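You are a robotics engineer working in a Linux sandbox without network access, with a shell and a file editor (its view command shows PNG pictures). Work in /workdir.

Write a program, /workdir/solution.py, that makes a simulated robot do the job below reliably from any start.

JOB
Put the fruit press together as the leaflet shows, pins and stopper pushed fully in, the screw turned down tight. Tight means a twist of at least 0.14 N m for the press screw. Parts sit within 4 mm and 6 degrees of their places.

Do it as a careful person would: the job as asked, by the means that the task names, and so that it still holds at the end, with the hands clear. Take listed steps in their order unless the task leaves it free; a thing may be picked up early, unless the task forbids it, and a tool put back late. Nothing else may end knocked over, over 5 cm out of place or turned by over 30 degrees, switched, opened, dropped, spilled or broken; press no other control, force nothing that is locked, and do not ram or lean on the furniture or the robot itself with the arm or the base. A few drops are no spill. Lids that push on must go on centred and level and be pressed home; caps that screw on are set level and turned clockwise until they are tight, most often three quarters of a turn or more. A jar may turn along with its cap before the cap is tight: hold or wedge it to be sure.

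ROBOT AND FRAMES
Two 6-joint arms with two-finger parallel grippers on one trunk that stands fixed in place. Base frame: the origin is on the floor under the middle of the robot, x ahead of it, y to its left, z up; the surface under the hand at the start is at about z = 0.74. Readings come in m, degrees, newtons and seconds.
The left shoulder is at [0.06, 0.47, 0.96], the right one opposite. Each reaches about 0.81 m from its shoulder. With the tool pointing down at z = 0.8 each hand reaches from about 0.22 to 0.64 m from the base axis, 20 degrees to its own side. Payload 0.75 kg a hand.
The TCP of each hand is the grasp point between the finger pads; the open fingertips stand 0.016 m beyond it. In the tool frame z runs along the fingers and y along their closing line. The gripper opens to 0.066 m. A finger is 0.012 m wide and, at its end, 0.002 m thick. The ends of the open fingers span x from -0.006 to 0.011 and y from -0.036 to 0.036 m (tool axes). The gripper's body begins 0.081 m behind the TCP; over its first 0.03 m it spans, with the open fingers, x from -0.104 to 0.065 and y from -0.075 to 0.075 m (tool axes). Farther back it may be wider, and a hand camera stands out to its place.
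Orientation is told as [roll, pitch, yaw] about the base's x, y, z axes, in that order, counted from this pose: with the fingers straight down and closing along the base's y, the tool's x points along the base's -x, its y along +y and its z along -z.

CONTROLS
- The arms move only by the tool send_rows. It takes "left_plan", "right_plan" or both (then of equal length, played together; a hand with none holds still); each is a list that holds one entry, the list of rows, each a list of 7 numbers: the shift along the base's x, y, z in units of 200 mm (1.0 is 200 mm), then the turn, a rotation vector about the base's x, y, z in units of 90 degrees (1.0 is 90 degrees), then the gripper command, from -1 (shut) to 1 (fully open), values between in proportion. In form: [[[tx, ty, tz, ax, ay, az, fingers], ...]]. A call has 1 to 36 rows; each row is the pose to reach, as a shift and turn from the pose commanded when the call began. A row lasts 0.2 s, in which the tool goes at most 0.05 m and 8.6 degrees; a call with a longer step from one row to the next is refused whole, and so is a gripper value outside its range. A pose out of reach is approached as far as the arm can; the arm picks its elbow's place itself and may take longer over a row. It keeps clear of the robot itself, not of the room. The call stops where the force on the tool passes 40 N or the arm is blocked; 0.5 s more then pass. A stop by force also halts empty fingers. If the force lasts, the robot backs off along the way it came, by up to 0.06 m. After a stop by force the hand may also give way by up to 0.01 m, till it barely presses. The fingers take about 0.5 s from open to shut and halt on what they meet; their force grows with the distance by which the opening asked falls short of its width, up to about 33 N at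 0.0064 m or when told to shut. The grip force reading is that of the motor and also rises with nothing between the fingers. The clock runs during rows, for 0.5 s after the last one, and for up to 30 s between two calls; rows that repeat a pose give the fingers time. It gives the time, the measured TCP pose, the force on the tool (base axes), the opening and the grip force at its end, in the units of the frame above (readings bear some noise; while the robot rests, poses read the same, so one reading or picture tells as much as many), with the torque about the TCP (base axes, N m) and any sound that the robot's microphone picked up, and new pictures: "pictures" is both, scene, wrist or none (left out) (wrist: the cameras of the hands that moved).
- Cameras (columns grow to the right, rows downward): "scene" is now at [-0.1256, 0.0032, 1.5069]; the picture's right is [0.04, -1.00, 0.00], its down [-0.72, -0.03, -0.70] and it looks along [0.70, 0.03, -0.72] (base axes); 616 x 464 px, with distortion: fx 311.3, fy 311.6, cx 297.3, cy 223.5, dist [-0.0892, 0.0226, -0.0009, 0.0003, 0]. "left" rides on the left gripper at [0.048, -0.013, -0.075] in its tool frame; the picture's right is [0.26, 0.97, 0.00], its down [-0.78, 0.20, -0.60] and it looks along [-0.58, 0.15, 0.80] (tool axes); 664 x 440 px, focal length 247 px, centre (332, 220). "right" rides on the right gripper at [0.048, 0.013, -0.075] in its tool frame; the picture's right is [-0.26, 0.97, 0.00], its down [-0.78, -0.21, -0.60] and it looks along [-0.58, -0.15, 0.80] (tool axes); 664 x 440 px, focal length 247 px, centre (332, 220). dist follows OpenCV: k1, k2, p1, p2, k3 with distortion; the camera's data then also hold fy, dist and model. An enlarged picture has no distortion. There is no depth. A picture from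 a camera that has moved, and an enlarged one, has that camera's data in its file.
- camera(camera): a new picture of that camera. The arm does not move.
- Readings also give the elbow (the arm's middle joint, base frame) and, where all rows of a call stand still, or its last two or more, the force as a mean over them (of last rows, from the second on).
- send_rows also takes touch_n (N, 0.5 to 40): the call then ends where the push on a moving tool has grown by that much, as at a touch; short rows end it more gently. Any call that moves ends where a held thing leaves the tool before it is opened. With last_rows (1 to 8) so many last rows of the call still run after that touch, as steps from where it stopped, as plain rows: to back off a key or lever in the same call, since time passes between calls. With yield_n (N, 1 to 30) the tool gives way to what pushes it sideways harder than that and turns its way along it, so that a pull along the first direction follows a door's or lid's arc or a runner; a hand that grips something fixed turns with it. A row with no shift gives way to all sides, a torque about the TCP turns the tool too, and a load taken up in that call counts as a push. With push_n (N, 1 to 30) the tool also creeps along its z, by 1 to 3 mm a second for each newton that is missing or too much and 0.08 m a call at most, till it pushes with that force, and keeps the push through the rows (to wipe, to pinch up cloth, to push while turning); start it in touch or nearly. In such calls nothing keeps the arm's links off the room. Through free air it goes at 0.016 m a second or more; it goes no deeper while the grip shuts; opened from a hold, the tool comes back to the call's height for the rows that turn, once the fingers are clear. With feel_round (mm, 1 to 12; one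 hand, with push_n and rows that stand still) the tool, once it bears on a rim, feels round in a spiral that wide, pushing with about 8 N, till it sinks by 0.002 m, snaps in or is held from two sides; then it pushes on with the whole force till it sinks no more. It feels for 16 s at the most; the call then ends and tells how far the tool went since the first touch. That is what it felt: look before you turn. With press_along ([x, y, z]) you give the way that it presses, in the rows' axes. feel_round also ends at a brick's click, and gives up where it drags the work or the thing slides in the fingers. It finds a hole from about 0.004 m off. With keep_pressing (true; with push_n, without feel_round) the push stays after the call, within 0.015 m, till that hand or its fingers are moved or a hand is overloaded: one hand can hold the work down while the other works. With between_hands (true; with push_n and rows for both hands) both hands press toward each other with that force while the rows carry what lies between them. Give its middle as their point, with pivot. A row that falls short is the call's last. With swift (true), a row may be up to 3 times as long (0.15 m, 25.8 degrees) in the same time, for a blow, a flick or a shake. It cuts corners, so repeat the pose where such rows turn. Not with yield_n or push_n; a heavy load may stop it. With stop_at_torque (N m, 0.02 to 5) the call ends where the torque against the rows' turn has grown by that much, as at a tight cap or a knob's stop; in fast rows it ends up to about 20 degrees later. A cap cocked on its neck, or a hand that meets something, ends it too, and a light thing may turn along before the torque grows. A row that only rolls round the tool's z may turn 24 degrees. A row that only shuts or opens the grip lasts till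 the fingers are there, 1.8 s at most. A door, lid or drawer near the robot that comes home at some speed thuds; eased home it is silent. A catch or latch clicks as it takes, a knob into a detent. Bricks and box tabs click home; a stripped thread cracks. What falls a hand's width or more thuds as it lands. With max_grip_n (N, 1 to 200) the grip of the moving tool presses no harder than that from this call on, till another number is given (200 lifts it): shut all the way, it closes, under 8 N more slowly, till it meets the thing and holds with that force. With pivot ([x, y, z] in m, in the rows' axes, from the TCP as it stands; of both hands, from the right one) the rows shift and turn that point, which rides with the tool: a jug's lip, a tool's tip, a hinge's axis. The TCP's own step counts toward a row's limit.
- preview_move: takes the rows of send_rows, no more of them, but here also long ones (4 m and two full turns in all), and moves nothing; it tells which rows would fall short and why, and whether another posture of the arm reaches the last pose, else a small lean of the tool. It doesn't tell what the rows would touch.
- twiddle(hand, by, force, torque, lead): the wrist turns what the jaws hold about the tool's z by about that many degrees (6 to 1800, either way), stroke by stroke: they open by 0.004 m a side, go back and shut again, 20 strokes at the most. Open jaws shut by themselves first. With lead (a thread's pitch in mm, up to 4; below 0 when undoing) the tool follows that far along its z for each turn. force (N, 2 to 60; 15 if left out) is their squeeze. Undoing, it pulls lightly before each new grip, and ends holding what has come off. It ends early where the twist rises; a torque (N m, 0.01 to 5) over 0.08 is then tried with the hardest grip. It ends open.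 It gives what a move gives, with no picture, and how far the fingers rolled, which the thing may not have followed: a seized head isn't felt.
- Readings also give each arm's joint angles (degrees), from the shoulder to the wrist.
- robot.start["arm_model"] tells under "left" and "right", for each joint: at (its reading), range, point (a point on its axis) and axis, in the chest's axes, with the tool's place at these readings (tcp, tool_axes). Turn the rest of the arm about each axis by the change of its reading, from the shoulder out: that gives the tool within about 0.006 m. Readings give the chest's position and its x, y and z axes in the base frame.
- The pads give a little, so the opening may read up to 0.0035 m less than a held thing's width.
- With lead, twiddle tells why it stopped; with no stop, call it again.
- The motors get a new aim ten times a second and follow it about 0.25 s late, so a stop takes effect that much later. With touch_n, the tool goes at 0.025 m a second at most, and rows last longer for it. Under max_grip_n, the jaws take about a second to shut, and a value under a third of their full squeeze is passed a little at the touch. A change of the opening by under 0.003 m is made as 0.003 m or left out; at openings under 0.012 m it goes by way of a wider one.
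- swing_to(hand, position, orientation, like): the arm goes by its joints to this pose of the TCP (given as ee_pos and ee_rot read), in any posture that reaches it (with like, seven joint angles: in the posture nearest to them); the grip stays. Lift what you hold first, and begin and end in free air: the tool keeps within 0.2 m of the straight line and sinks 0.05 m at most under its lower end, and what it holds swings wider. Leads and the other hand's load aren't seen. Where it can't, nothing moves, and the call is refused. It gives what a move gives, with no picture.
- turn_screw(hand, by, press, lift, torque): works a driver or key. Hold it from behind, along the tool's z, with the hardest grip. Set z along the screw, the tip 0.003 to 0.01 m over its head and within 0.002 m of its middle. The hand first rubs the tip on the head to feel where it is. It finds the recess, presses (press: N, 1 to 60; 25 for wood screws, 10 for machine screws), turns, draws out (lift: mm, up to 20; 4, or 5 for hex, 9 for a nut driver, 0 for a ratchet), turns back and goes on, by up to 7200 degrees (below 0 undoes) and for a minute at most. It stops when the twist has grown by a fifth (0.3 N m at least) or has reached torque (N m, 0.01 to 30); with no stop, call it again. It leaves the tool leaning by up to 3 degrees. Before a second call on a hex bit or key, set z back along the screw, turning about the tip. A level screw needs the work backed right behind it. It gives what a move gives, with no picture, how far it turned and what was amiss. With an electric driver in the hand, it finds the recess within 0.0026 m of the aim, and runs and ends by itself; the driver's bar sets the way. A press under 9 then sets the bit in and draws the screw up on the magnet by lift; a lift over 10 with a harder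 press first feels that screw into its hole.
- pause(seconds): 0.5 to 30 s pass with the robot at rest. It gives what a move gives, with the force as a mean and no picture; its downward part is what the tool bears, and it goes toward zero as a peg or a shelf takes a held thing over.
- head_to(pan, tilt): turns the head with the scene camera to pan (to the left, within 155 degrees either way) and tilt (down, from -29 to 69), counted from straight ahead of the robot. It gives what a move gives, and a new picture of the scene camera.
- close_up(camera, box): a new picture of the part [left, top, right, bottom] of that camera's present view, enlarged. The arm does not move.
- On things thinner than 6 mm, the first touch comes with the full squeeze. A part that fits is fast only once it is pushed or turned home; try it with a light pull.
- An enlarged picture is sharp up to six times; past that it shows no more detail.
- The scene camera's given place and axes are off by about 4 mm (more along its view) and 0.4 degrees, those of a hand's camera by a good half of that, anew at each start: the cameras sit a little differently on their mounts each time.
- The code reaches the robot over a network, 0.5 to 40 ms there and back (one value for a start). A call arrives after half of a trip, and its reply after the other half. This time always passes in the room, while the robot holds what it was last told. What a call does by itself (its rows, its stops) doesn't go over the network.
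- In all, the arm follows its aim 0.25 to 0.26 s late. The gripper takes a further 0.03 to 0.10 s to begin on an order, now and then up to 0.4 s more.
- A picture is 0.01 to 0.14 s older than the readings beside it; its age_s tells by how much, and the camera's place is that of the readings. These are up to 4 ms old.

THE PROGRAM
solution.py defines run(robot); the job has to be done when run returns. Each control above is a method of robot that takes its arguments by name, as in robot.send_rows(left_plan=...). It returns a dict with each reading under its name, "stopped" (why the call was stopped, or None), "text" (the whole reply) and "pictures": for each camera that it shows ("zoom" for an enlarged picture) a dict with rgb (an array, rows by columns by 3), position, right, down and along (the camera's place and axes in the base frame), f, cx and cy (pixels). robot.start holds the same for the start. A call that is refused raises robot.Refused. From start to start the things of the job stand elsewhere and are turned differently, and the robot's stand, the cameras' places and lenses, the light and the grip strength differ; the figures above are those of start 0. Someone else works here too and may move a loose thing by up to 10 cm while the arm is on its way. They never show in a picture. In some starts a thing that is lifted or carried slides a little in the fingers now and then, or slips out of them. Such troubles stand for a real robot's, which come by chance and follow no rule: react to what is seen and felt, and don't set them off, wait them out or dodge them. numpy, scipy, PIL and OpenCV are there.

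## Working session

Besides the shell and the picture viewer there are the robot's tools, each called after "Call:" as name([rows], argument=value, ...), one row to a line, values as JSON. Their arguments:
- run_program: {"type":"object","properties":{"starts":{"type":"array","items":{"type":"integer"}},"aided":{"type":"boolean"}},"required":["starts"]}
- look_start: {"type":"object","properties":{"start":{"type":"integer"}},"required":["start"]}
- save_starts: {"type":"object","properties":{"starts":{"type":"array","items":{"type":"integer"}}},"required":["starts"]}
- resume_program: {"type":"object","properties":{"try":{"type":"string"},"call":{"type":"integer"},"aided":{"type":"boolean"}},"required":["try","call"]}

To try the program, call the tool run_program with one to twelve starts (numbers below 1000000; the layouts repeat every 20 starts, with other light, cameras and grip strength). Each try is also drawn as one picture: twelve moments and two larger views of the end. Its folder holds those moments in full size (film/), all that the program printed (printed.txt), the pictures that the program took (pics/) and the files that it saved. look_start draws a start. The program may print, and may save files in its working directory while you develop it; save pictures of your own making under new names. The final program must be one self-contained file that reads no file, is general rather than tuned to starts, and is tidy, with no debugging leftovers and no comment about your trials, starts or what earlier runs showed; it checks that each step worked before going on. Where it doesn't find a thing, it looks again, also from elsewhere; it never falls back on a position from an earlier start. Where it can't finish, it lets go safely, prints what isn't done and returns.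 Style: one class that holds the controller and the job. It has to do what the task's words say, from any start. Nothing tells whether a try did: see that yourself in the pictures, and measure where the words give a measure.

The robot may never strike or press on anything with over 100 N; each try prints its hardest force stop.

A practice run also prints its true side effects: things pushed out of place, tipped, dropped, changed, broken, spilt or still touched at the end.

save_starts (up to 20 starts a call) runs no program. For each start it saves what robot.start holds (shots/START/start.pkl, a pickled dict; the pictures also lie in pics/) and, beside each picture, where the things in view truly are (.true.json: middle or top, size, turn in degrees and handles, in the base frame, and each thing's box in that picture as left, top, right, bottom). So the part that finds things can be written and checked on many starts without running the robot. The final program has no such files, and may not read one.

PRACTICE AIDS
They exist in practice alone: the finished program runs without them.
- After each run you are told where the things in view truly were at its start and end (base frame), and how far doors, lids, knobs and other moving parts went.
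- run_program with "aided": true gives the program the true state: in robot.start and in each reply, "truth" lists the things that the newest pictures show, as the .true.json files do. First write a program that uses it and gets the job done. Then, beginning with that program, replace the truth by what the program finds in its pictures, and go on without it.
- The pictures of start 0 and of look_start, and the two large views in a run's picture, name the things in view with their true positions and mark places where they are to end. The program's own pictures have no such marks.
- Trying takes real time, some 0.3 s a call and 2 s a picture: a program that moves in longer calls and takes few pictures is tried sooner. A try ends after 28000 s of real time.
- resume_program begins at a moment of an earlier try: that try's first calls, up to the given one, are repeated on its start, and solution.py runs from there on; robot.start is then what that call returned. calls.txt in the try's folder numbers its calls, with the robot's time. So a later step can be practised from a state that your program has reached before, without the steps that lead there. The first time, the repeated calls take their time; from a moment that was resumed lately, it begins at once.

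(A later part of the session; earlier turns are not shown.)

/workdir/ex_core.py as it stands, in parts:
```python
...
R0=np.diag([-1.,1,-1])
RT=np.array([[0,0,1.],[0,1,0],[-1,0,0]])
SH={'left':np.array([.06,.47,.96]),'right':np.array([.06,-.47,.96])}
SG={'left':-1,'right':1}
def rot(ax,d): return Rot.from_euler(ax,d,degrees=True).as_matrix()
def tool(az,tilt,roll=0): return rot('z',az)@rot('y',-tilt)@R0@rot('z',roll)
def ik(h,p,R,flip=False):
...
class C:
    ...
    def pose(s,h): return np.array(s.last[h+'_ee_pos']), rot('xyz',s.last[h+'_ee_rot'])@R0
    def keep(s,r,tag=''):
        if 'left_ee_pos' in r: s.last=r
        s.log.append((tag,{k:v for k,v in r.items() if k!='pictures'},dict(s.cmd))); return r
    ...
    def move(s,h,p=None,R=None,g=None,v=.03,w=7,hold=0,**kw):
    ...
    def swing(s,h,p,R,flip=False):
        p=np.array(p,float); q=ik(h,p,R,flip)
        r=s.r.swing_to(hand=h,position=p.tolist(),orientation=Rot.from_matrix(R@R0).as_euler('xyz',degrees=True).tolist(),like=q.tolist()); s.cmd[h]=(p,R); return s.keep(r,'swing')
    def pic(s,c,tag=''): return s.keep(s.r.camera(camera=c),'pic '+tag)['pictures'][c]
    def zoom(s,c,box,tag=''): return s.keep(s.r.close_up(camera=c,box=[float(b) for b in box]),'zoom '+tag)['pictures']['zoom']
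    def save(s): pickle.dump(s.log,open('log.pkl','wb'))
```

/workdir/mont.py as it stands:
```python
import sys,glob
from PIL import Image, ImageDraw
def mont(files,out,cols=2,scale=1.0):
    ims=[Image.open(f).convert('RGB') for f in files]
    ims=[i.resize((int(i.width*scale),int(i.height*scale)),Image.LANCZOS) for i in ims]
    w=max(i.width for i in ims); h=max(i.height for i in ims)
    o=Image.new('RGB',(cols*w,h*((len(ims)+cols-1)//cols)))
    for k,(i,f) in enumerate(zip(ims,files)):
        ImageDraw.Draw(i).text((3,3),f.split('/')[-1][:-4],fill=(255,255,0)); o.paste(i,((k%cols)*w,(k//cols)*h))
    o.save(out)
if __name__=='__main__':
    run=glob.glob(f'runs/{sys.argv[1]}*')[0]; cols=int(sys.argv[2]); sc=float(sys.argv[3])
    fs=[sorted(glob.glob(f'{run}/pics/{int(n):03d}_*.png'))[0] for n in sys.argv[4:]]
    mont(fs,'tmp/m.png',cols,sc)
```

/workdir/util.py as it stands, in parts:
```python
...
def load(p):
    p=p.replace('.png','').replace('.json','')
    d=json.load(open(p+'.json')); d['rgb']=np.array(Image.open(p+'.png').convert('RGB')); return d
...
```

```bash
cd /workdir; cat >> ex_core.py <<'EOF'
def fk(h,q):
    s=SG[h]; A=rot('z',s*q[0]); B=A@rot('y',q[1]); Cc=A@rot('y',q[1]+q[3]-90)
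    R=Cc@rot('x',s*q[4])@rot('y',q[5])@rot('x',s*q[6])@RT
    return SH[h]+B@[.0595,0,.3]+Cc@[.3,0,0]+.1997*R[:,2],R
def jmove(c,h,qs,**kw):
    p0,Ra=c.cmd[h]; rows=[]
    for q in qs:
        p,R=fk(h,q); rows.append([*((p-p0)/.2),*(np.degrees(Rot.from_matrix(R@Ra.T).as_rotvec())/90),c.g[h]])
    r=c.r.send_rows(**{h+'_plan':[[[float(x) for x in q] for q in rows]]},**kw); c.cmd[h]=(p,R); c.keep(r,'jmove')
    if r['stopped']: print('STOP',r['stopped']); c.cmd[h]=c.pose(h)
    return r
EOF
cat > ex3.py <<'EOF'
def run(robot):
    c=C(robot); rng=np.random.default_rng(int(robot.start['left_ee_pos'][0]*1e4)); data=[]; pics=[]
    c.move('right',[.3,-.45,1.15],tool(0,0)); c.move('left',[.3,.45,1.15],tool(0,0))
    for h in('left','right'):
        s=SG[h]; n=0
        while n<24:
            p=np.array([rng.uniform(.35,.62),-s*rng.uniform(-.05,.3) if h=='left' else rng.uniform(-.15,.08),rng.uniform(1.02,1.08)])
            az=s*35+rng.uniform(-50,50); R=tool(az,rng.uniform(10,65),rng.choice([0,180])+rng.uniform(-30,30))
            q=ik(h,p,R)
            if q is None or q[3]<28 or abs(q[6])>165 or abs(q[5])<15 or abs(q[5])>115 or abs(q[4])>100: continue
            n+=1
            try: c.swing(h,p,R)
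            except robot.Refused as e: print('ref'); continue
            sg=rng.choice([-1,1],7)*np.array([1,1,0,1,1,1,1]); amp=np.array([1.5,3.5,0,2,2,2,2])
            k=3 if n%2 else 6
            jmove(c,h,[q+sg*amp*(i+1)/4 for i in range(4)])
            q1=q+sg*amp
            for d in(-1,1):
                q2=q1+d*sg*amp*1.3
                jmove(c,h,[q1+(q2-q1)*(i+1)/k for i in range(k)]); q1=q2
                data.append((h,q2,d*sg,k,c.last))
                if n%3==0: pics.append((h,c.last,c.pic(h)))
        c.swing(h,[.3,-s*.45,1.2],tool(0,0))
    pickle.dump(([(a,b,cc,d,{k:v for k,v in e.items() if k!='pictures'}) for a,b,cc,d,e in data],pics),open('fric.pkl','wb'))
EOF
cat ex_core.py ex3.py > solution.py
```

```text
(no output)
```

Call:
run_program(starts=[1,2,3])

```text
start 1: the program ran to its end; ended at 330 s after 228 calls; force stops 0; side effects: none; picture: runs/005_start1/film.png
truly, at the start (base frame, m): basket stave middle [0.6, 0.441, 0.801], turned -90.0 degrees; basket stave middle [0.6, 0.377, 0.801], turned -90.0 degrees; basket stave middle [0.6, 0.313, 0.801], turned -90.0 degrees; basket stave middle [0.6, 0.249, 0.801], turned -90.0 degrees; basket stave middle [0.66, 0.441, 0.801], turned -90.0 degrees; basket stave middle [0.66, 0.377, 0.801], turned -90.0 degrees; basket stave middle [0.66, 0.313, 0.801], turned -90.0 degrees; basket stave middle [0.66, 0.249, 0.801], turned -90.0 degrees; wide black hoop middle [0.403, 0.271, 0.753], turned -79.0 degrees; narrow bright hoop middle [0.389, 0.448, 0.748], turned -86.0 degrees; press plunger middle [0.443, -0.168, 0.807], turned -73.0 degrees; thrust cap middle [0.536, -0.295, 0.75], turned -85.0 degrees; press yoke middle [0.565, -0.385, 0.856], turned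 0.0 degrees; yoke pin middle [0.601, -0.213, 0.761], turned -90.0 degrees; yoke pin middle [0.601, -0.255, 0.761], turned -90.0 degrees; spout stopper middle [0.601, -0.297, 0.761], turned -90.0 degrees
truly, at the end (base frame, m): basket stave middle [0.6, 0.441, 0.801], turned -90.0 degrees; basket stave middle [0.6, 0.377, 0.801], turned -90.0 degrees; basket stave middle [0.6, 0.313, 0.801], turned -90.0 degrees; basket stave middle [0.6, 0.249, 0.801], turned -90.0 degrees; basket stave middle [0.66, 0.441, 0.801], turned -90.0 degrees; basket stave middle [0.66, 0.377, 0.801], turned -90.0 degrees; basket stave middle [0.66, 0.313, 0.801], turned -90.0 degrees; basket stave middle [0.66, 0.249, 0.801], turned -90.0 degrees; wide black hoop middle [0.403, 0.271, 0.753], turned -79.0 degrees; narrow bright hoop middle [0.389, 0.448, 0.748], turned -86.0 degrees; press plunger middle [0.443, -0.168, 0.807], turned -73.0 degrees; thrust cap middle [0.536, -0.295, 0.75], turned -85.0 degrees; press yoke middle [0.565, -0.385, 0.856], turned 0.0 degrees; yoke pin middle [0.601, -0.213, 0.761], turned -90.0 degrees; yoke pin middle [0.601, -0.255, 0.761], turned -90.0 degrees; spout stopper middle [0.601, -0.297, 0.761], turned -90.0 degrees

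start 2: the program ran to its end; ended at 336 s after 228 calls; force stops 0; side effects: none; picture: runs/005_start2/film.png
truly, at the start (base frame, m): basket stave middle [0.6, 0.441, 0.801], turned -90.0 degrees; basket stave middle [0.6, 0.377, 0.801], turned -90.0 degrees; basket stave middle [0.6, 0.313, 0.801], turned -90.0 degrees; basket stave middle [0.6, 0.249, 0.801], turned -90.0 degrees; basket stave middle [0.66, 0.441, 0.801], turned -90.0 degrees; basket stave middle [0.66, 0.377, 0.801], turned -90.0 degrees; basket stave middle [0.66, 0.313, 0.801], turned -90.0 degrees; basket stave middle [0.66, 0.249, 0.801], turned -90.0 degrees; wide black hoop middle [0.388, 0.176, 0.753], turned -123.0 degrees; narrow bright hoop middle [0.369, 0.376, 0.748], turned -92.0 degrees; press plunger middle [0.479, -0.166, 0.807], turned -107.0 degrees; thrust cap middle [0.51, -0.297, 0.75], turned -98.0 degrees; press yoke middle [0.565, -0.385, 0.856], turned 0.0 degrees; yoke pin middle [0.601, -0.213, 0.761], turned -90.0 degrees; yoke pin middle [0.595, -0.256, 0.761], turned -85.0 degrees; spout stopper middle [0.601, -0.297, 0.761], turned -90.0 degrees
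truly, at the end (base frame, m): basket stave middle [0.6, 0.441, 0.801], turned -90.0 degrees; basket stave middle [0.6, 0.377, 0.801], turned -90.0 degrees; basket stave middle [0.6, 0.313, 0.801], turned -90.0 degrees; basket stave middle [0.6, 0.249, 0.801], turned -90.0 degrees; basket stave middle [0.66, 0.441, 0.801], turned -90.0 degrees; basket stave middle [0.66, 0.377, 0.801], turned -90.0 degrees; basket stave middle [0.66, 0.313, 0.801], turned -90.0 degrees; basket stave middle [0.66, 0.249, 0.801], turned -90.0 degrees; wide black hoop middle [0.388, 0.176, 0.753], turned -123.0 degrees; narrow bright hoop middle [0.369, 0.376, 0.748], turned -92.0 degrees; press plunger middle [0.479, -0.166, 0.807], turned -107.0 degrees; thrust cap middle [0.51, -0.297, 0.75], turned -98.0 degrees; press yoke middle [0.565, -0.385, 0.856], turned 0.0 degrees; yoke pin middle [0.601, -0.213, 0.761], turned -90.0 degrees; yoke pin middle [0.595, -0.256, 0.761], turned -85.0 degrees; spout stopper middle [0.601, -0.297, 0.761], turned -90.0 degrees

start 3: the program ran to its end; ended at 331 s after 228 calls; force stops 0; side effects: none; picture: runs/005_start3/film.png
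truly, at the start (base frame, m): basket stave middle [0.6, 0.441, 0.801], turned -90.0 degrees; basket stave middle [0.6, 0.377, 0.801], turned -90.0 degrees; basket stave middle [0.6, 0.313, 0.801], turned -90.0 degrees; basket stave middle [0.6, 0.249, 0.801], turned -90.0 degrees; basket stave middle [0.66, 0.441, 0.801], turned -90.0 degrees; basket stave middle [0.66, 0.377, 0.801], turned -90.0 degrees; basket stave middle [0.66, 0.313, 0.801], turned -90.0 degrees; basket stave middle [0.66, 0.249, 0.801], turned -90.0 degrees; wide black hoop middle [0.383, 0.272, 0.753], turned -95.0 degrees; narrow bright hoop middle [0.411, 0.489, 0.748], turned -72.0 degrees; press plunger middle [0.389, -0.122, 0.807], turned -84.0 degrees; thrust cap middle [0.433, -0.251, 0.75], turned -109.0 degrees; press yoke middle [0.565, -0.385, 0.856], turned 0.0 degrees; yoke pin middle [0.601, -0.213, 0.761], turned -90.0 degrees; yoke pin middle [0.601, -0.255, 0.761], turned -90.0 degrees; spout stopper middle [0.601, -0.297, 0.761], turned -90.0 degrees
truly, at the end (base frame, m): basket stave middle [0.6, 0.441, 0.801], turned -90.0 degrees; basket stave middle [0.6, 0.377, 0.801], turned -90.0 degrees; basket stave middle [0.6, 0.313, 0.801], turned -90.0 degrees; basket stave middle [0.6, 0.249, 0.801], turned -90.0 degrees; basket stave middle [0.66, 0.441, 0.801], turned -90.0 degrees; basket stave middle [0.66, 0.377, 0.801], turned -90.0 degrees; basket stave middle [0.66, 0.313, 0.801], turned -90.0 degrees; basket stave middle [0.66, 0.249, 0.801], turned -90.0 degrees; wide black hoop middle [0.383, 0.272, 0.753], turned -95.0 degrees; narrow bright hoop middle [0.411, 0.489, 0.748], turned -72.0 degrees; press plunger middle [0.389, -0.122, 0.807], turned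 -84.0 degrees; thrust cap middle [0.433, -0.251, 0.75], turned -109.0 degrees; press yoke middle [0.565, -0.385, 0.856], turned 0.0 degrees; yoke pin middle [0.601, -0.213, 0.761], turned -90.0 degrees; yoke pin middle [0.601, -0.255, 0.761], turned -90.0 degrees; spout stopper middle [0.601, -0.297, 0.761], turned -90.0 degrees
```

```bash
cd /workdir; cat > an2.py <<'EOF'
from ex_core import *
np.set_printoptions(precision=2,suppress=True,linewidth=200,floatmode='fixed')
def tq(h,q):
    s=SG[h]; A=rot('z',s*q[0]); B=A@rot('y',q[1]); Cc=A@rot('y',q[1]+q[3]-90); D=Cc@rot('x',s*q[4]); E=D@rot('y',q[5]); R=E@rot('x',s*q[6])@RT
    ax={1:A[:,1],3:A[:,1],4:s*Cc[:,0],5:D[:,1],6:s*E[:,0]}
    g=np.array([0,0,-1.]); v=[B@[.0595,0,.3],Cc@[.3,0,0],R[:,2]*.1,R[:,0]*.1]
    return {j:np.array([a@np.cross(x,g) for x in v]) for j,a in ax.items()}
for st in(1,2,3):
  data,_=pickle.load(open(f'runs/005_start{st}/fric.pkl','rb'))
  for h in SH:
    D=[d for d in data if d[0]==h]; print(st,h)
    for j in(0,1,3,4,5,6):
        A=[];y=[]
        for _,q,sg,k,r in D:
            qm=np.array(r[h+'_joint angles']); t=tq(h,q).get(j,np.zeros(4))
            f={0:[],1:t,3:t[1:],4:t[2:],5:t[2:],6:t[3:]}[j]
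            A.append([1,-sg[j],-sg[j]*(k==3),*f]); y.append(qm[j]-q[j])
        A=np.array(A);y=np.array(y); x=np.linalg.lstsq(A,y,rcond=None)[0]; 
        g=A[:,3:]@x[3:]+x[0]; A2=np.c_[A,A[:,1]*abs(g)]; x2=np.linalg.lstsq(A2,y,rcond=None)[0]
        print('  ',j,x,'sd %.3f'%np.std(A@x-y),'| load-dep',x2[[1,-1]],'sd %.3f'%np.std(A2@x2-y),'g',g.min().round(2),g.max().round(2))
EOF
python3 an2.py | sed 's/  */ /g'
```

```text
1 left
 0 [ 0.02 0.19 -0.03] sd 0.137 | load-dep [0.19 0.00] sd 0.137 g 0.02 0.02
 1 [-0.77 1.20 -0.08 3.41 5.17 1.99 -0.29] sd 0.209 | load-dep [0.47 0.58] sd 0.156 g 0.6 1.66
 3 [ 2.03 0.46 0.04 -5.75 1.31 0.64] sd 0.248 | load-dep [ 0.84 -0.96] sd 0.241 g 0.29 0.56
 4 [ 0.05 0.24 -0.04 4.88 -1.40] sd 0.377 | load-dep [ 0.32 -0.35] sd 0.375 g -0.3 0.49
 5 [-0.01 0.28 -0.03 2.06 -1.48] sd 0.196 | load-dep [0.28 0.07] sd 0.196 g -0.13 0.23
 6 [-0.05 0.23 -0.06 -5.11] sd 0.400 | load-dep [ 0.24 -0.06] sd 0.400 g -0.27 0.2
1 right
 0 [-0.03 0.15 -0.02] sd 0.096 | load-dep [0.15 0.00] sd 0.096 g -0.03 -0.03
 1 [ 3.61 1.17 -0.06 5.29 -11.21 4.10 -0.49] sd 0.182 | load-dep [0.90 0.20] sd 0.174 g 0.88 2.05
 3 [-2.67 0.40 0.04 10.39 -0.69 1.75] sd 0.364 | load-dep [0.33 0.19] sd 0.363 g 0.13 0.59
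 4 [ 0.06 0.12 0.06 4.97 -0.77] sd 0.208 | load-dep [ 0.14 -0.12] sd 0.207 g -0.25 0.43
 5 [-0.07 0.22 0.01 4.01 -2.08] sd 0.232 | load-dep [0.21 0.10] sd 0.232 g -0.13 0.36
 6 [-0.16 0.13 -0.01 -2.03] sd 0.243 | load-dep [0.12 0.11] sd 0.243 g -0.22 -0.09
2 left
 0 [0.01 0.15 0.06] sd 0.110 | load-dep [0.15 0.00] sd 0.110 g 0.01 0.01
 1 [ 4.71 1.15 0.02 4.20 -13.66 0.12 -0.24] sd 0.217 | load-dep [0.48 0.53] sd 0.166 g 0.63 1.76
 3 [ 0.17 0.43 0.05 0.85 -0.25 1.63] sd 0.256 | load-dep [ 0.66 -0.55] sd 0.252 g 0.26 0.53
 4 [-0.05 0.17 0.02 3.34 -1.38] sd 0.214 | load-dep [ 0.18 -0.10] sd 0.214 g -0.34 0.19
 5 [ 0.01 0.20 0.02 2.53 -2.68] sd 0.183 | load-dep [ 0.21 -0.10] sd 0.183 g -0.09 0.37
 6 [-0.05 0.22 -0.09 3.38] sd 0.262 | load-dep [0.17 0.63] sd 0.260 g -0.21 0.08
2 right
 0 [ 0.02 0.14 -0.02] sd 0.087 | load-dep [0.14 0.00] sd 0.087 g 0.02 0.02
 1 [ 1.37 1.29 -0.08 3.98 -2.79 3.45 -1.16] sd 0.188 | load-dep [0.68 0.42] sd 0.166 g 0.89 1.86
 3 [ 0.21 0.34 0.19 1.31 -2.96 1.73] sd 0.311 | load-dep [ 0.54 -0.47] sd 0.307 g 0.28 0.68
 4 [-0.07 0.14 0.06 4.99 -1.35] sd 0.300 | load-dep [0.04 0.55] sd 0.296 g -0.34 0.35
 5 [-0.09 0.22 -0.01 4.31 -1.32] sd 0.230 | load-dep [0.22 0.03] sd 0.230 g -0.14 0.27
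 6 [ 0.01 0.15 -0.06 -2.07] sd 0.357 | load-dep [ 0.33 -5.32] sd 0.328 g -0.07 0.08
3 left
 0 [0.01 0.15 0.08] sd 0.136 | load-dep [0.15 0.00] sd 0.136 g 0.01 0.01
 1 [ 2.05 1.10 0.13 3.69 -4.56 2.18 -0.81] sd 0.274 | load-dep [0.35 0.57] sd 0.220 g 0.7 1.77
 3 [ 0.87 0.40 -0.14 -1.40 -0.93 0.97] sd 0.348 | load-dep [-0.22 1.51] sd 0.336 g 0.32 0.52
 4 [-0.04 0.15 0.07 3.85 -1.07] sd 0.197 | load-dep [0.13 0.18] sd 0.197 g -0.23 0.27
 5 [-0.06 0.36 -0.16 2.28 -0.90] sd 0.246 | load-dep [0.33 0.48] sd 0.245 g -0.09 0.13
 6 [-0.00 0.16 0.02 -2.56] sd 0.243 | load-dep [0.10 1.56] sd 0.239 g -0.09 0.11
3 right
 0 [ 0.02 0.15 -0.02] sd 0.103 | load-dep [0.15 0.00] sd 0.103 g 0.02 0.02
 1 [-1.93 1.22 0.02 2.79 9.60 -0.57 0.78] sd 0.278 | load-dep [0.32 0.72] sd 0.246 g 0.83 1.64
 3 [ 5.56 0.38 0.18 -17.60 2.42 -2.13] sd 0.447 | load-dep [-0.07 0.75] sd 0.439 g 0.24 0.78
 4 [ 0.01 0.19 0.02 3.90 -1.10] sd 0.207 | load-dep [0.18 0.08] sd 0.207 g -0.28 0.33
 5 [-0.00 0.21 0.10 1.46 0.08] sd 0.290 | load-dep [-0.00 4.21] sd 0.267 g -0.0 0.11
 6 [-0.06 0.21 -0.06 0.98] sd 0.252 | load-dep [0.06 2.75] sd 0.247 g -0.1 -0.02
```

```bash
cd /workdir; cat > an3.py <<'EOF'
from ex_core import *
np.set_printoptions(precision=2,suppress=True,linewidth=200,floatmode='fixed')
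data,pics=pickle.load(open(f'runs/005_start2/fric.pkl','rb'))
idx=[0,1,3,4,5,6]
for h,q,sg,k,r in data[:30]:
    qm=np.array(r[h+'_joint angles']); print(q[idx].round().astype(int),sg[idx],k,(qm-q)[idx],(fk(h,qm)[0]-r[h+'_ee_pos'])*1000)
w=[]
for h,q,sg,k,r in data:
    if h=='left': w.append(ik(h,np.array(r[h+'_ee_pos']),rot('xyz',r[h+'_ee_rot'])@R0)[0])
w=np.array(w); print(abs(np.mean(np.exp(2j*np.pi*w/(360/4096)))))
for h,r,p in pics[:3]+pics[-3:]:
    R=rot('xyz',r[h+'_ee_rot'])@R0; print(h,1000*R.T@(np.array(p['position'])-r[h+'_ee_pos']),(R.T@np.array([p['right'],p['down'],p['along']]).T).T.round(3).tolist())
EOF
python3 an3.py | sed 's/  */ /g'
```

```text
[ 15 9 97 33 39 -50] [-1 -1 1 1 1 -1] 3 [ 0.30 2.29 -0.24 -0.54 0.06 0.34] [-0.05 -0.24 -0.12]
[ 16 13 94 30 36 -48] [ 1 1 -1 -1 -1 1] 3 [-0.15 0.14 0.66 -0.04 0.56 -0.26] [0.03 0.25 0.20]
[ 19 5 94 44 40 129] [ 1 -1 -1 1 -1 -1] 6 [-0.40 2.49 0.45 -0.47 0.59 0.33] [ 0.13 0.56 -0.33]
[ 17 9 97 41 43 131] [-1 1 1 -1 1 1] 6 [ 0.25 -0.06 0.05 -0.27 -0.31 0.03] [-0.04 -0.33 0.75]
[ 15 18 76 18 69 -69] [ 1 -1 1 1 1 -1] 3 [-0.29 2.48 -0.10 -0.46 0.12 0.06] [-0.18 0.58 -0.37]
[ 13 22 74 15 67 -67] [-1 1 -1 -1 -1 1] 3 [ 0.06 0.13 0.80 0.24 0.52 -0.44] [-0.18 -0.30 0.30]
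[10 -4 96 35 73 84] [-1 -1 -1 1 -1 1] 6 [ 0.12 1.91 0.88 -0.20 0.29 -0.44] [-0.44 -0.10 0.47]
[12 1 99 33 76 81] [ 1 1 1 -1 1 -1] 6 [ 0.07 0.06 -0.12 -0.20 -0.01 0.26] [-0.36 -0.05 -0.32]
[ 57 29 58 -24 78 -98] [ 1 -1 1 1 -1 1] 3 [-0.05 2.56 0.27 -0.22 0.23 -0.01] [-0.67 -0.04 -0.32]
[ 55 33 56 -26 81 -100] [-1 1 -1 -1 1 -1] 3 [ 0.10 -0.09 1.17 0.28 -0.47 -0.11] [0.32 0.05 0.17]
[ 50 10 89 -31 48 -126] [ 1 -1 1 1 -1 -1] 6 [-0.06 2.44 -0.11 -0.15 0.21 0.12] [0.30 0.00 0.55]
[ 48 15 87 -33 51 -123] [-1 1 -1 -1 1 1] 6 [ 0.19 0.19 0.69 0.35 0.01 -0.48] [-0.10 0.01 0.38]
[ 11 -12 109 34 72 -77] [-1 -1 -1 -1 -1 1] 3 [ 0.30 1.54 1.21 -0.01 0.02 -0.23] [-0.11 -0.14 -0.28]
[ 13 -7 111 37 75 -80] [ 1 1 1 1 1 -1] 3 [-0.45 0.09 -0.09 -0.41 -0.18 -0.13] [-0.17 0.07 -0.17]
[ 41 24 82 -59 35 97] [-1 1 -1 -1 1 -1] 6 [ 0.20 0.38 0.76 0.22 -0.21 0.22] [-0.15 0.10 -0.14]
[ 43 19 85 -57 32 100] [ 1 -1 1 1 -1 1] 6 [-0.25 2.63 -0.24 0.62 0.29 -1.08] [-0.18 0.25 -0.73]
[15 22 74 50 50 88] [ 1 1 -1 -1 -1 1] 3 [-0.23 0.24 0.80 0.09 0.36 -0.03] [-0.08 -0.08 -0.27]
[13 18 76 53 53 86] [-1 -1 1 1 1 -1] 3 [ 0.22 2.59 -0.20 -0.41 -0.24 0.17] [0.06 0.21 0.16]
[ 25 -10 112 54 52 -82] [-1 -1 -1 -1 1 1] 6 [ 0.15 1.58 0.97 -0.06 -0.35 -0.25] [-0.27 -0.10 0.27]
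[ 27 -5 115 57 49 -85] [ 1 1 1 1 -1 -1] 6 [-0.10 -0.07 -0.13 -0.66 0.15 0.35] [-0.54 -0.22 0.20]
[ 39 38 50 38 50 144] [-1 -1 1 -1 1 1] 3 [ 0.31 3.17 -0.35 -0.18 -0.16 -0.05] [-0.30 0.16 0.09]
[ 41 42 47 41 47 142] [ 1 1 -1 1 -1 -1] 3 [-0.14 0.12 1.25 -0.48 0.14 0.05] [-0.19 -0.04 -0.81]
[ 38 27 52 -8 86 -120] [-1 1 -1 1 -1 1] 6 [ 0.20 0.00 1.27 -0.30 0.04 -0.20] [0.15 0.07 0.07]
[ 40 22 55 -11 88 -123] [ 1 -1 1 -1 1 -1] 6 [-0.05 2.45 0.17 -0.10 -0.26 0.30] [ 0.07 0.08 -0.25]
[ 14 -19 128 69 45 -106] [ 1 -1 1 1 1 1] 3 [-0.45 1.54 0.08 -0.29 -0.03 -0.46] [-0.33 0.13 -0.12]
[ 12 -14 125 66 42 -109] [-1 1 -1 -1 -1 -1] 3 [ 0.10 -0.11 0.78 -0.09 0.37 0.14] [ 0.28 0.38 -0.16]
[ 17 1 99 23 35 -18] [-1 -1 -1 -1 -1 1] 6 [ 0.16 1.98 1.15 0.41 0.15 -0.55] [ 0.04 -0.05 -0.04]
[ 19 6 102 26 37 -20] [ 1 1 1 1 1 -1] 6 [-0.19 0.03 -0.15 -0.59 0.05 0.55] [-0.28 0.30 -0.40]
[ 37 46 37 22 39 134] [ 1 1 1 -1 -1 1] 3 [-0.16 0.09 0.68 0.32 -0.03 -0.74] [-0.30 0.17 0.55]
[ 35 42 35 24 41 132] [-1 -1 -1 1 1 -1] 3 [ 0.09 3.24 0.48 -0.18 0.17 -0.14] [ 0.12 0.21 -0.14]
0.19650424089621307
left [ 46.96 -12.67 -75.83] [[0.257, 0.966, 0.0], [-0.775, 0.207, -0.597], [-0.577, 0.154, 0.802]]
left [ 47.14 -12.30 -76.15] [[0.258, 0.966, -0.003], [-0.775, 0.205, -0.597], [-0.577, 0.156, 0.802]]
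left [ 48.33 -12.19 -75.79] [[0.258, 0.966, 0.0], [-0.775, 0.207, -0.597], [-0.577, 0.154, 0.802]]
right [ 47.33 11.93 -75.35] [[-0.256, 0.967, 0.0], [-0.777, -0.205, -0.596], [-0.576, -0.152, 0.803]]
right [ 48.00 12.93 -74.52] [[-0.255, 0.967, -0.001], [-0.776, -0.206, -0.596], [-0.576, -0.151, 0.803]]
right [ 48.62 13.00 -74.18] [[-0.255, 0.967, -0.001], [-0.777, -0.206, -0.595], [-0.576, -0.151, 0.804]]
```

```bash
cd /workdir; cat > an4.py <<'EOF'
from ex_core import *
exec(open('an2.py').read().split('for st in')[0])
np.set_printoptions(precision=3)
D=[]
for st in(1,2,3): D+=pickle.load(open(f'runs/005_start{st}/fric.pkl','rb'))[0]
pred=np.zeros((len(D),7))
for j in(0,1,3,4,5,6):
    A=[];y=[]
    for h,q,sg,k,r in D:
        qm=np.array(r[h+'_joint angles']); t=tq(h,q).get(j,np.zeros(4))
        f={0:[0],1:t,3:t[1:],4:t[2:],5:t[2:],6:t[3:]}[j]
        A.append([-sg[j],*f]); y.append(qm[j]-q[j])
    A=np.array(A);y=np.array(y); x=np.linalg.lstsq(A,y,rcond=None)[0]
    g=A[:,1:]@x[1:]; A2=np.c_[A,A[:,0]*abs(g)]; x2=np.linalg.lstsq(A2,y,rcond=None)[0]; pred[:,j]=A2@x2
    print(j,x,'sd %.3f'%np.std(A@x-y),x2,'sd %.3f'%np.std(A2@x2-y))
E=[]
for (h,q,sg,k,r),e in zip(D,pred):
    p,R=fk(h,q+e); az=rot('z',SG[h]*q[0]); Rm=rot('xyz',r[h+'_ee_rot'])@R0
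    E.append([*(az.T@(np.array(r[h+'_ee_pos'])-p)*1000),*np.degrees(az.T@Rot.from_matrix(Rm@R.T).as_rotvec()),k,*(np.array(r[h+'_joint angles'])-q-e)[[0,1,3,4,5,6]]])
E=np.array(E); print(E[E[:,6]==3].std(0),E[E[:,6]==6].std(0)); print(np.corrcoef(E[:,7:].T))
EOF
python3 an4.py | sed 's/  */ /g'
```

```text
0 [0.157 0.000] sd 0.118 [0.157 0.000 0.000] sd 0.118
1 [ 1.178 3.648 2.301 2.018 -0.570] sd 0.249 [ 0.529 3.569 2.413 1.881 -0.605 0.501] sd 0.211
3 [ 0.430 1.555 -0.439 0.863] sd 0.362 [ 0.351 1.554 -0.435 0.866 0.184] sd 0.361
4 [ 0.185 4.297 -1.215] sd 0.267 [ 0.170 4.287 -1.215 0.095] sd 0.267
5 [ 0.244 1.915 -1.322] sd 0.245 [ 0.234 1.910 -1.322 0.124] sd 0.244
6 [ 0.163 -1.276] sd 0.312 [ 0.158 -1.278 0.248] sd 0.312
[0.880 0.893 1.176 0.135 0.167 0.119 0.000 0.133 0.230 0.394 0.307 0.244 0.350] [0.661 0.651 1.173 0.143 0.177 0.126 0.000 0.101 0.190 0.326 0.219 0.244 0.269]
[[ 1.000 -0.050 -0.008 -0.359 0.043 0.445]
 [-0.050 1.000 -0.810 -0.006 0.566 -0.042]
 [-0.008 -0.810 1.000 0.056 -0.762 0.032]
 [-0.359 -0.006 0.056 1.000 -0.122 -0.840]
 [ 0.043 0.566 -0.762 -0.122 1.000 0.022]
 [ 0.445 -0.042 0.032 -0.840 0.022 1.000]]
```

```bash
cd /workdir
cat >> ex_core.py <<'EOF'
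def play(h,q):
    s=SG[h]; A=rot('z',s*q[0]); B=A@rot('y',q[1]); Cc=A@rot('y',q[1]+q[3]-90); D=Cc@rot('x',s*q[4]); E=D@rot('y',q[5]); R=E@rot('x',s*q[6])@RT
    g=np.array([0,0,-1.]); u,f,z,x=[np.cross(v,g) for v in(B@[.0595,0,.3],Cc@[.3,0,0],R[:,2]*.1,R[:,0]*.1)]
    sag=np.array([0,A[:,1]@(3.57*u+2.41*f+1.9*z-.6*x),0,A[:,1]@(1.1*f+1.2*z-.4*x),s*Cc[:,0]@(4.3*z-1.2*x),D[:,1]@(1.9*z-1.3*x),s*E[:,0]@(-1.3*x)])
    return sag,np.array([.16,.53+.5*abs(sag[1]),0,.43,.18,.24,.16])
def goto(c,h,p,R=None,v=.02,hold=1):
    p0,Ra=c.pose(h); R=Ra if R is None else R; p=np.array(p,float); rv=Rot.from_matrix(R@Ra.T).as_rotvec()
    n=int(max(1,np.linalg.norm(p-p0)/v+1,np.degrees(np.linalg.norm(rv))/5+1))
    Q=[ik(h,p0+(p-p0)*t,Rot.from_rotvec(rv*t).as_matrix()@Ra) for t in np.linspace(0,1,n+1)]
    rows=[]
    for i,q in enumerate(Q):
        d=Q[max(i,1)]-Q[max(i,1)-1]; sag,fr=play(h,q); rows.append(q-sag+fr*np.clip(d/.05,-1,1))
    rows+=[rows[-1]]*hold
    for i in range(0,len(rows),34): jmove(c,h,rows[i:i+34],swift=True)
EOF
cat > ex4.py <<'EOF'
def run(robot):
    c=C(robot)
    def zc(h,P,half):
        im=c.pic(h); R=np.array([im['right'],im['down'],im['along']]); q=R@(np.array(P)-im['position'])
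        u,v=im['cx']+im['f']*q[0]/q[2],im['cy']+im['f']*q[1]/q[2]
        u=np.clip(u,half*1.5,664-half*1.5); v=np.clip(v,half,440-half)
        c.zoom(h,[u-half*1.5,v-half,u+half*1.5,v+half])
    h='right'
    goto(c,h,[.5,-.2,1.08],tool(20,20))
    for p,az,tilt,roll,P in [([.57,-.235,.85],10,15,0,[.6,-.255,.76]),([.57,-.225,.81],10,20,0,[.6,-.255,.76]),([.56,-.2,.86],-30,25,0,[.6,-.235,.76]),([.61,-.19,.88],25,35,0,[.69,-.165,.83])]:
        goto(c,h,p,tool(az,tilt,roll)); zc(h,P,90)
    goto(c,h,[.5,-.18,1.05],tool(25,35,0)); goto(c,h,[.5,-.18,1.05],tool(25,45,160))
    for p,az,tilt,roll,P in [([.62,-.18,.93],25,55,160,[.69,-.165,.83]),([.58,-.2,.89],25,45,160,[.6,-.24,.76])]:
        goto(c,h,p,tool(az,tilt,roll)); zc(h,P,90)
    goto(c,h,[.5,-.2,1.09],tool(20,45,160)); goto(c,h,[.53,-.385,1.07],tool(5,45,160)); zc(h,[.565,-.385,.96],110)
    goto(c,h,[.45,-.2,1.1],tool(20,30,0)); goto(c,h,[.48,-.27,1.02],tool(-50,25,0)); zc(h,[.565,-.385,.9],130)
    goto(c,h,[.48,-.22,.92],tool(-50,25,0)); zc(h,[.565,-.385,.85],130)
    goto(c,h,[.45,-.2,1.1],tool(20,30,0)); goto(c,h,[.3,-.5,1.2],tool(0,0))
    c.pic('scene')
    for b in ([400,140,500,215],[400,195,500,270],[335,165,415,225],[295,250,375,310],[175,245,255,305],[155,175,255,250]): c.zoom('scene',b)
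    h='left'
    goto(c,h,[.45,.2,1.05],tool(-40,30)); R=tool(-40,40); p=np.array([.55,.1,.95]); goto(c,h,p+[0,0,.02],R)
    for k in range(6):
        goto(c,h,p,R); a=[(c.pose(h)[0]-p)*1000]
        for j in range(2): c.keep(robot.pause(seconds=.5)); a.append((c.pose(h)[0]-p)*1000)
        print(np.round(a,1).tolist()); goto(c,h,p+[0,0,.02],R)
    rng=np.random.default_rng(0)
    for k in range(10):
        t=p+rng.uniform(-.003,.003,3); a=[]
        for j in range(3): goto(c,h,t,R); a.append((c.pose(h)[0]-t)*1000)
        print(np.round(a,1).tolist())
    c.save()
EOF
cat ex_core.py ex4.py > solution.py
```

```text
(no output)
```

Call:
run_program(starts=[0], aided=true)

```text
start 0: the program ran to its end; ended at 129 s after 98 calls; force stops 0; side effects: none; picture: runs/006_start0/film.png
truly, at the start (base frame, m): basket stave middle [0.6, 0.441, 0.801], turned -90.0 degrees; basket stave middle [0.6, 0.377, 0.801], turned -90.0 degrees; basket stave middle [0.6, 0.313, 0.801], turned -90.0 degrees; basket stave middle [0.6, 0.249, 0.801], turned -90.0 degrees; basket stave middle [0.66, 0.441, 0.801], turned -90.0 degrees; basket stave middle [0.66, 0.377, 0.801], turned -90.0 degrees; basket stave middle [0.66, 0.313, 0.801], turned -90.0 degrees; basket stave middle [0.66, 0.249, 0.801], turned -90.0 degrees; wide black hoop middle [0.382, 0.277, 0.753], turned -82.0 degrees; narrow bright hoop middle [0.384, 0.468, 0.748], turned -107.0 degrees; press plunger middle [0.36, -0.065, 0.807], turned -67.0 degrees; thrust cap middle [0.468, -0.287, 0.75], turned -117.0 degrees; press yoke middle [0.565, -0.385, 0.856], turned 0.0 degrees; yoke pin middle [0.601, -0.213, 0.761], turned -90.0 degrees; yoke pin middle [0.601, -0.255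, 0.761], turned -90.0 degrees; spout stopper middle [0.601, -0.297, 0.761], turned -90.0 degrees
truly, at the end (base frame, m): basket stave middle [0.6, 0.441, 0.801], turned -90.0 degrees; basket stave middle [0.6, 0.377, 0.801], turned -90.0 degrees; basket stave middle [0.6, 0.313, 0.801], turned -90.0 degrees; basket stave middle [0.6, 0.249, 0.801], turned -90.0 degrees; basket stave middle [0.66, 0.441, 0.801], turned -90.0 degrees; basket stave middle [0.66, 0.377, 0.801], turned -90.0 degrees; basket stave middle [0.66, 0.313, 0.801], turned -90.0 degrees; basket stave middle [0.66, 0.249, 0.801], turned -90.0 degrees; wide black hoop middle [0.382, 0.277, 0.753], turned -82.0 degrees; narrow bright hoop middle [0.384, 0.468, 0.748], turned -107.0 degrees; press plunger middle [0.36, -0.065, 0.807], turned -67.0 degrees; thrust cap middle [0.468, -0.287, 0.75], turned -117.0 degrees; press yoke middle [0.565, -0.385, 0.856], turned 0.0 degrees; yoke pin middle [0.601, -0.213, 0.761], turned -90.0 degrees; yoke pin middle [0.601, -0.255, 0.761], turned -90.0 degrees; spout stopper middle [0.601, -0.297, 0.761], turned -90.0 degrees
[[1.1, -0.7, 6.2], [1.1, -0.6, 5.8], [1.1, -0.6, 5.6]]
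[[1.3, -0.6, 6.7], [1.2, -0.5, 6.2], [1.1, -0.5, 5.8]]
[[1.3, -0.2, 4.7], [1.2, -0.1, 4.3], [1.1, 0.1, 4.0]]
[[-0.1, 0.2, 7.3], [-0.2, 0.3, 6.9], [-0.4, 0.3, 6.4]]
[[0.8, -1.1, 5.7], [0.7, -0.9, 5.3], [0.6, -1.0, 5.0]]
[[0.5, -1.2, 6.5], [0.4, -1.1, 6.1], [0.3, -1.1, 5.5]]
[[2.0, 1.6, 5.5], [2.4, 0.9, 6.4], [-0.0, 0.5, 4.3]]
[[0.3, -0.3, 7.5], [-1.3, -0.2, 5.1], [0.7, -1.5, 6.4]]
[[-0.0, -0.8, 8.0], [-0.6, -0.7, 7.0], [0.2, -0.1, 6.0]]
[[0.2, -0.4, 6.3], [0.2, -0.4, 6.2], [-0.3, -0.4, 4.1]]
[[-0.3, -1.6, 6.8], [-0.8, -0.3, 4.5], [0.3, -0.5, 5.7]]
[[0.4, -0.4, 7.4], [1.3, -0.1, 7.9], [1.3, 0.5, 5.5]]
[[1.7, 1.3, 7.3], [0.4, 1.1, 4.7], [-0.1, -0.2, 5.3]]
[[-0.2, -0.1, 2.7], [0.7, -0.7, 4.5], [-0.1, -0.7, 2.5]]
[[-0.5, -1.4, 7.0], [-0.1, -0.2, 5.0], [-0.8, -1.4, 6.6]]
[[-1.0, -1.7, 5.2], [-0.4, -2.4, 7.1], [-1.7, 0.2, 2.7]]
```

```bash
cd /workdir; ls runs/006_start0/pics | grep -v json | tr '\n' ' '; python3 - <<'EOF'
import glob
from mont import mont
z=sorted(glob.glob('runs/006_start0/pics/*zoom.png'))
mont([z[i] for i in (1,2,3,4,6,8,9,11)],'tmp/m.png',2,.9)
EOF
```

```text
000_left.png 000_right.png 000_scene.png 004_right.png 005_zoom.png 007_right.png 008_zoom.png 010_right.png 011_zoom.png 014_right.png 015_zoom.png 020_right.png 021_zoom.png 023_right.png 024_zoom.png 028_right.png 029_zoom.png 035_right.png 036_zoom.png 038_right.png 039_zoom.png 043_scene.png 044_zoom.png 045_zoom.png 046_zoom.png 047_zoom.png 048_zoom.png 049_zoom.png 
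```

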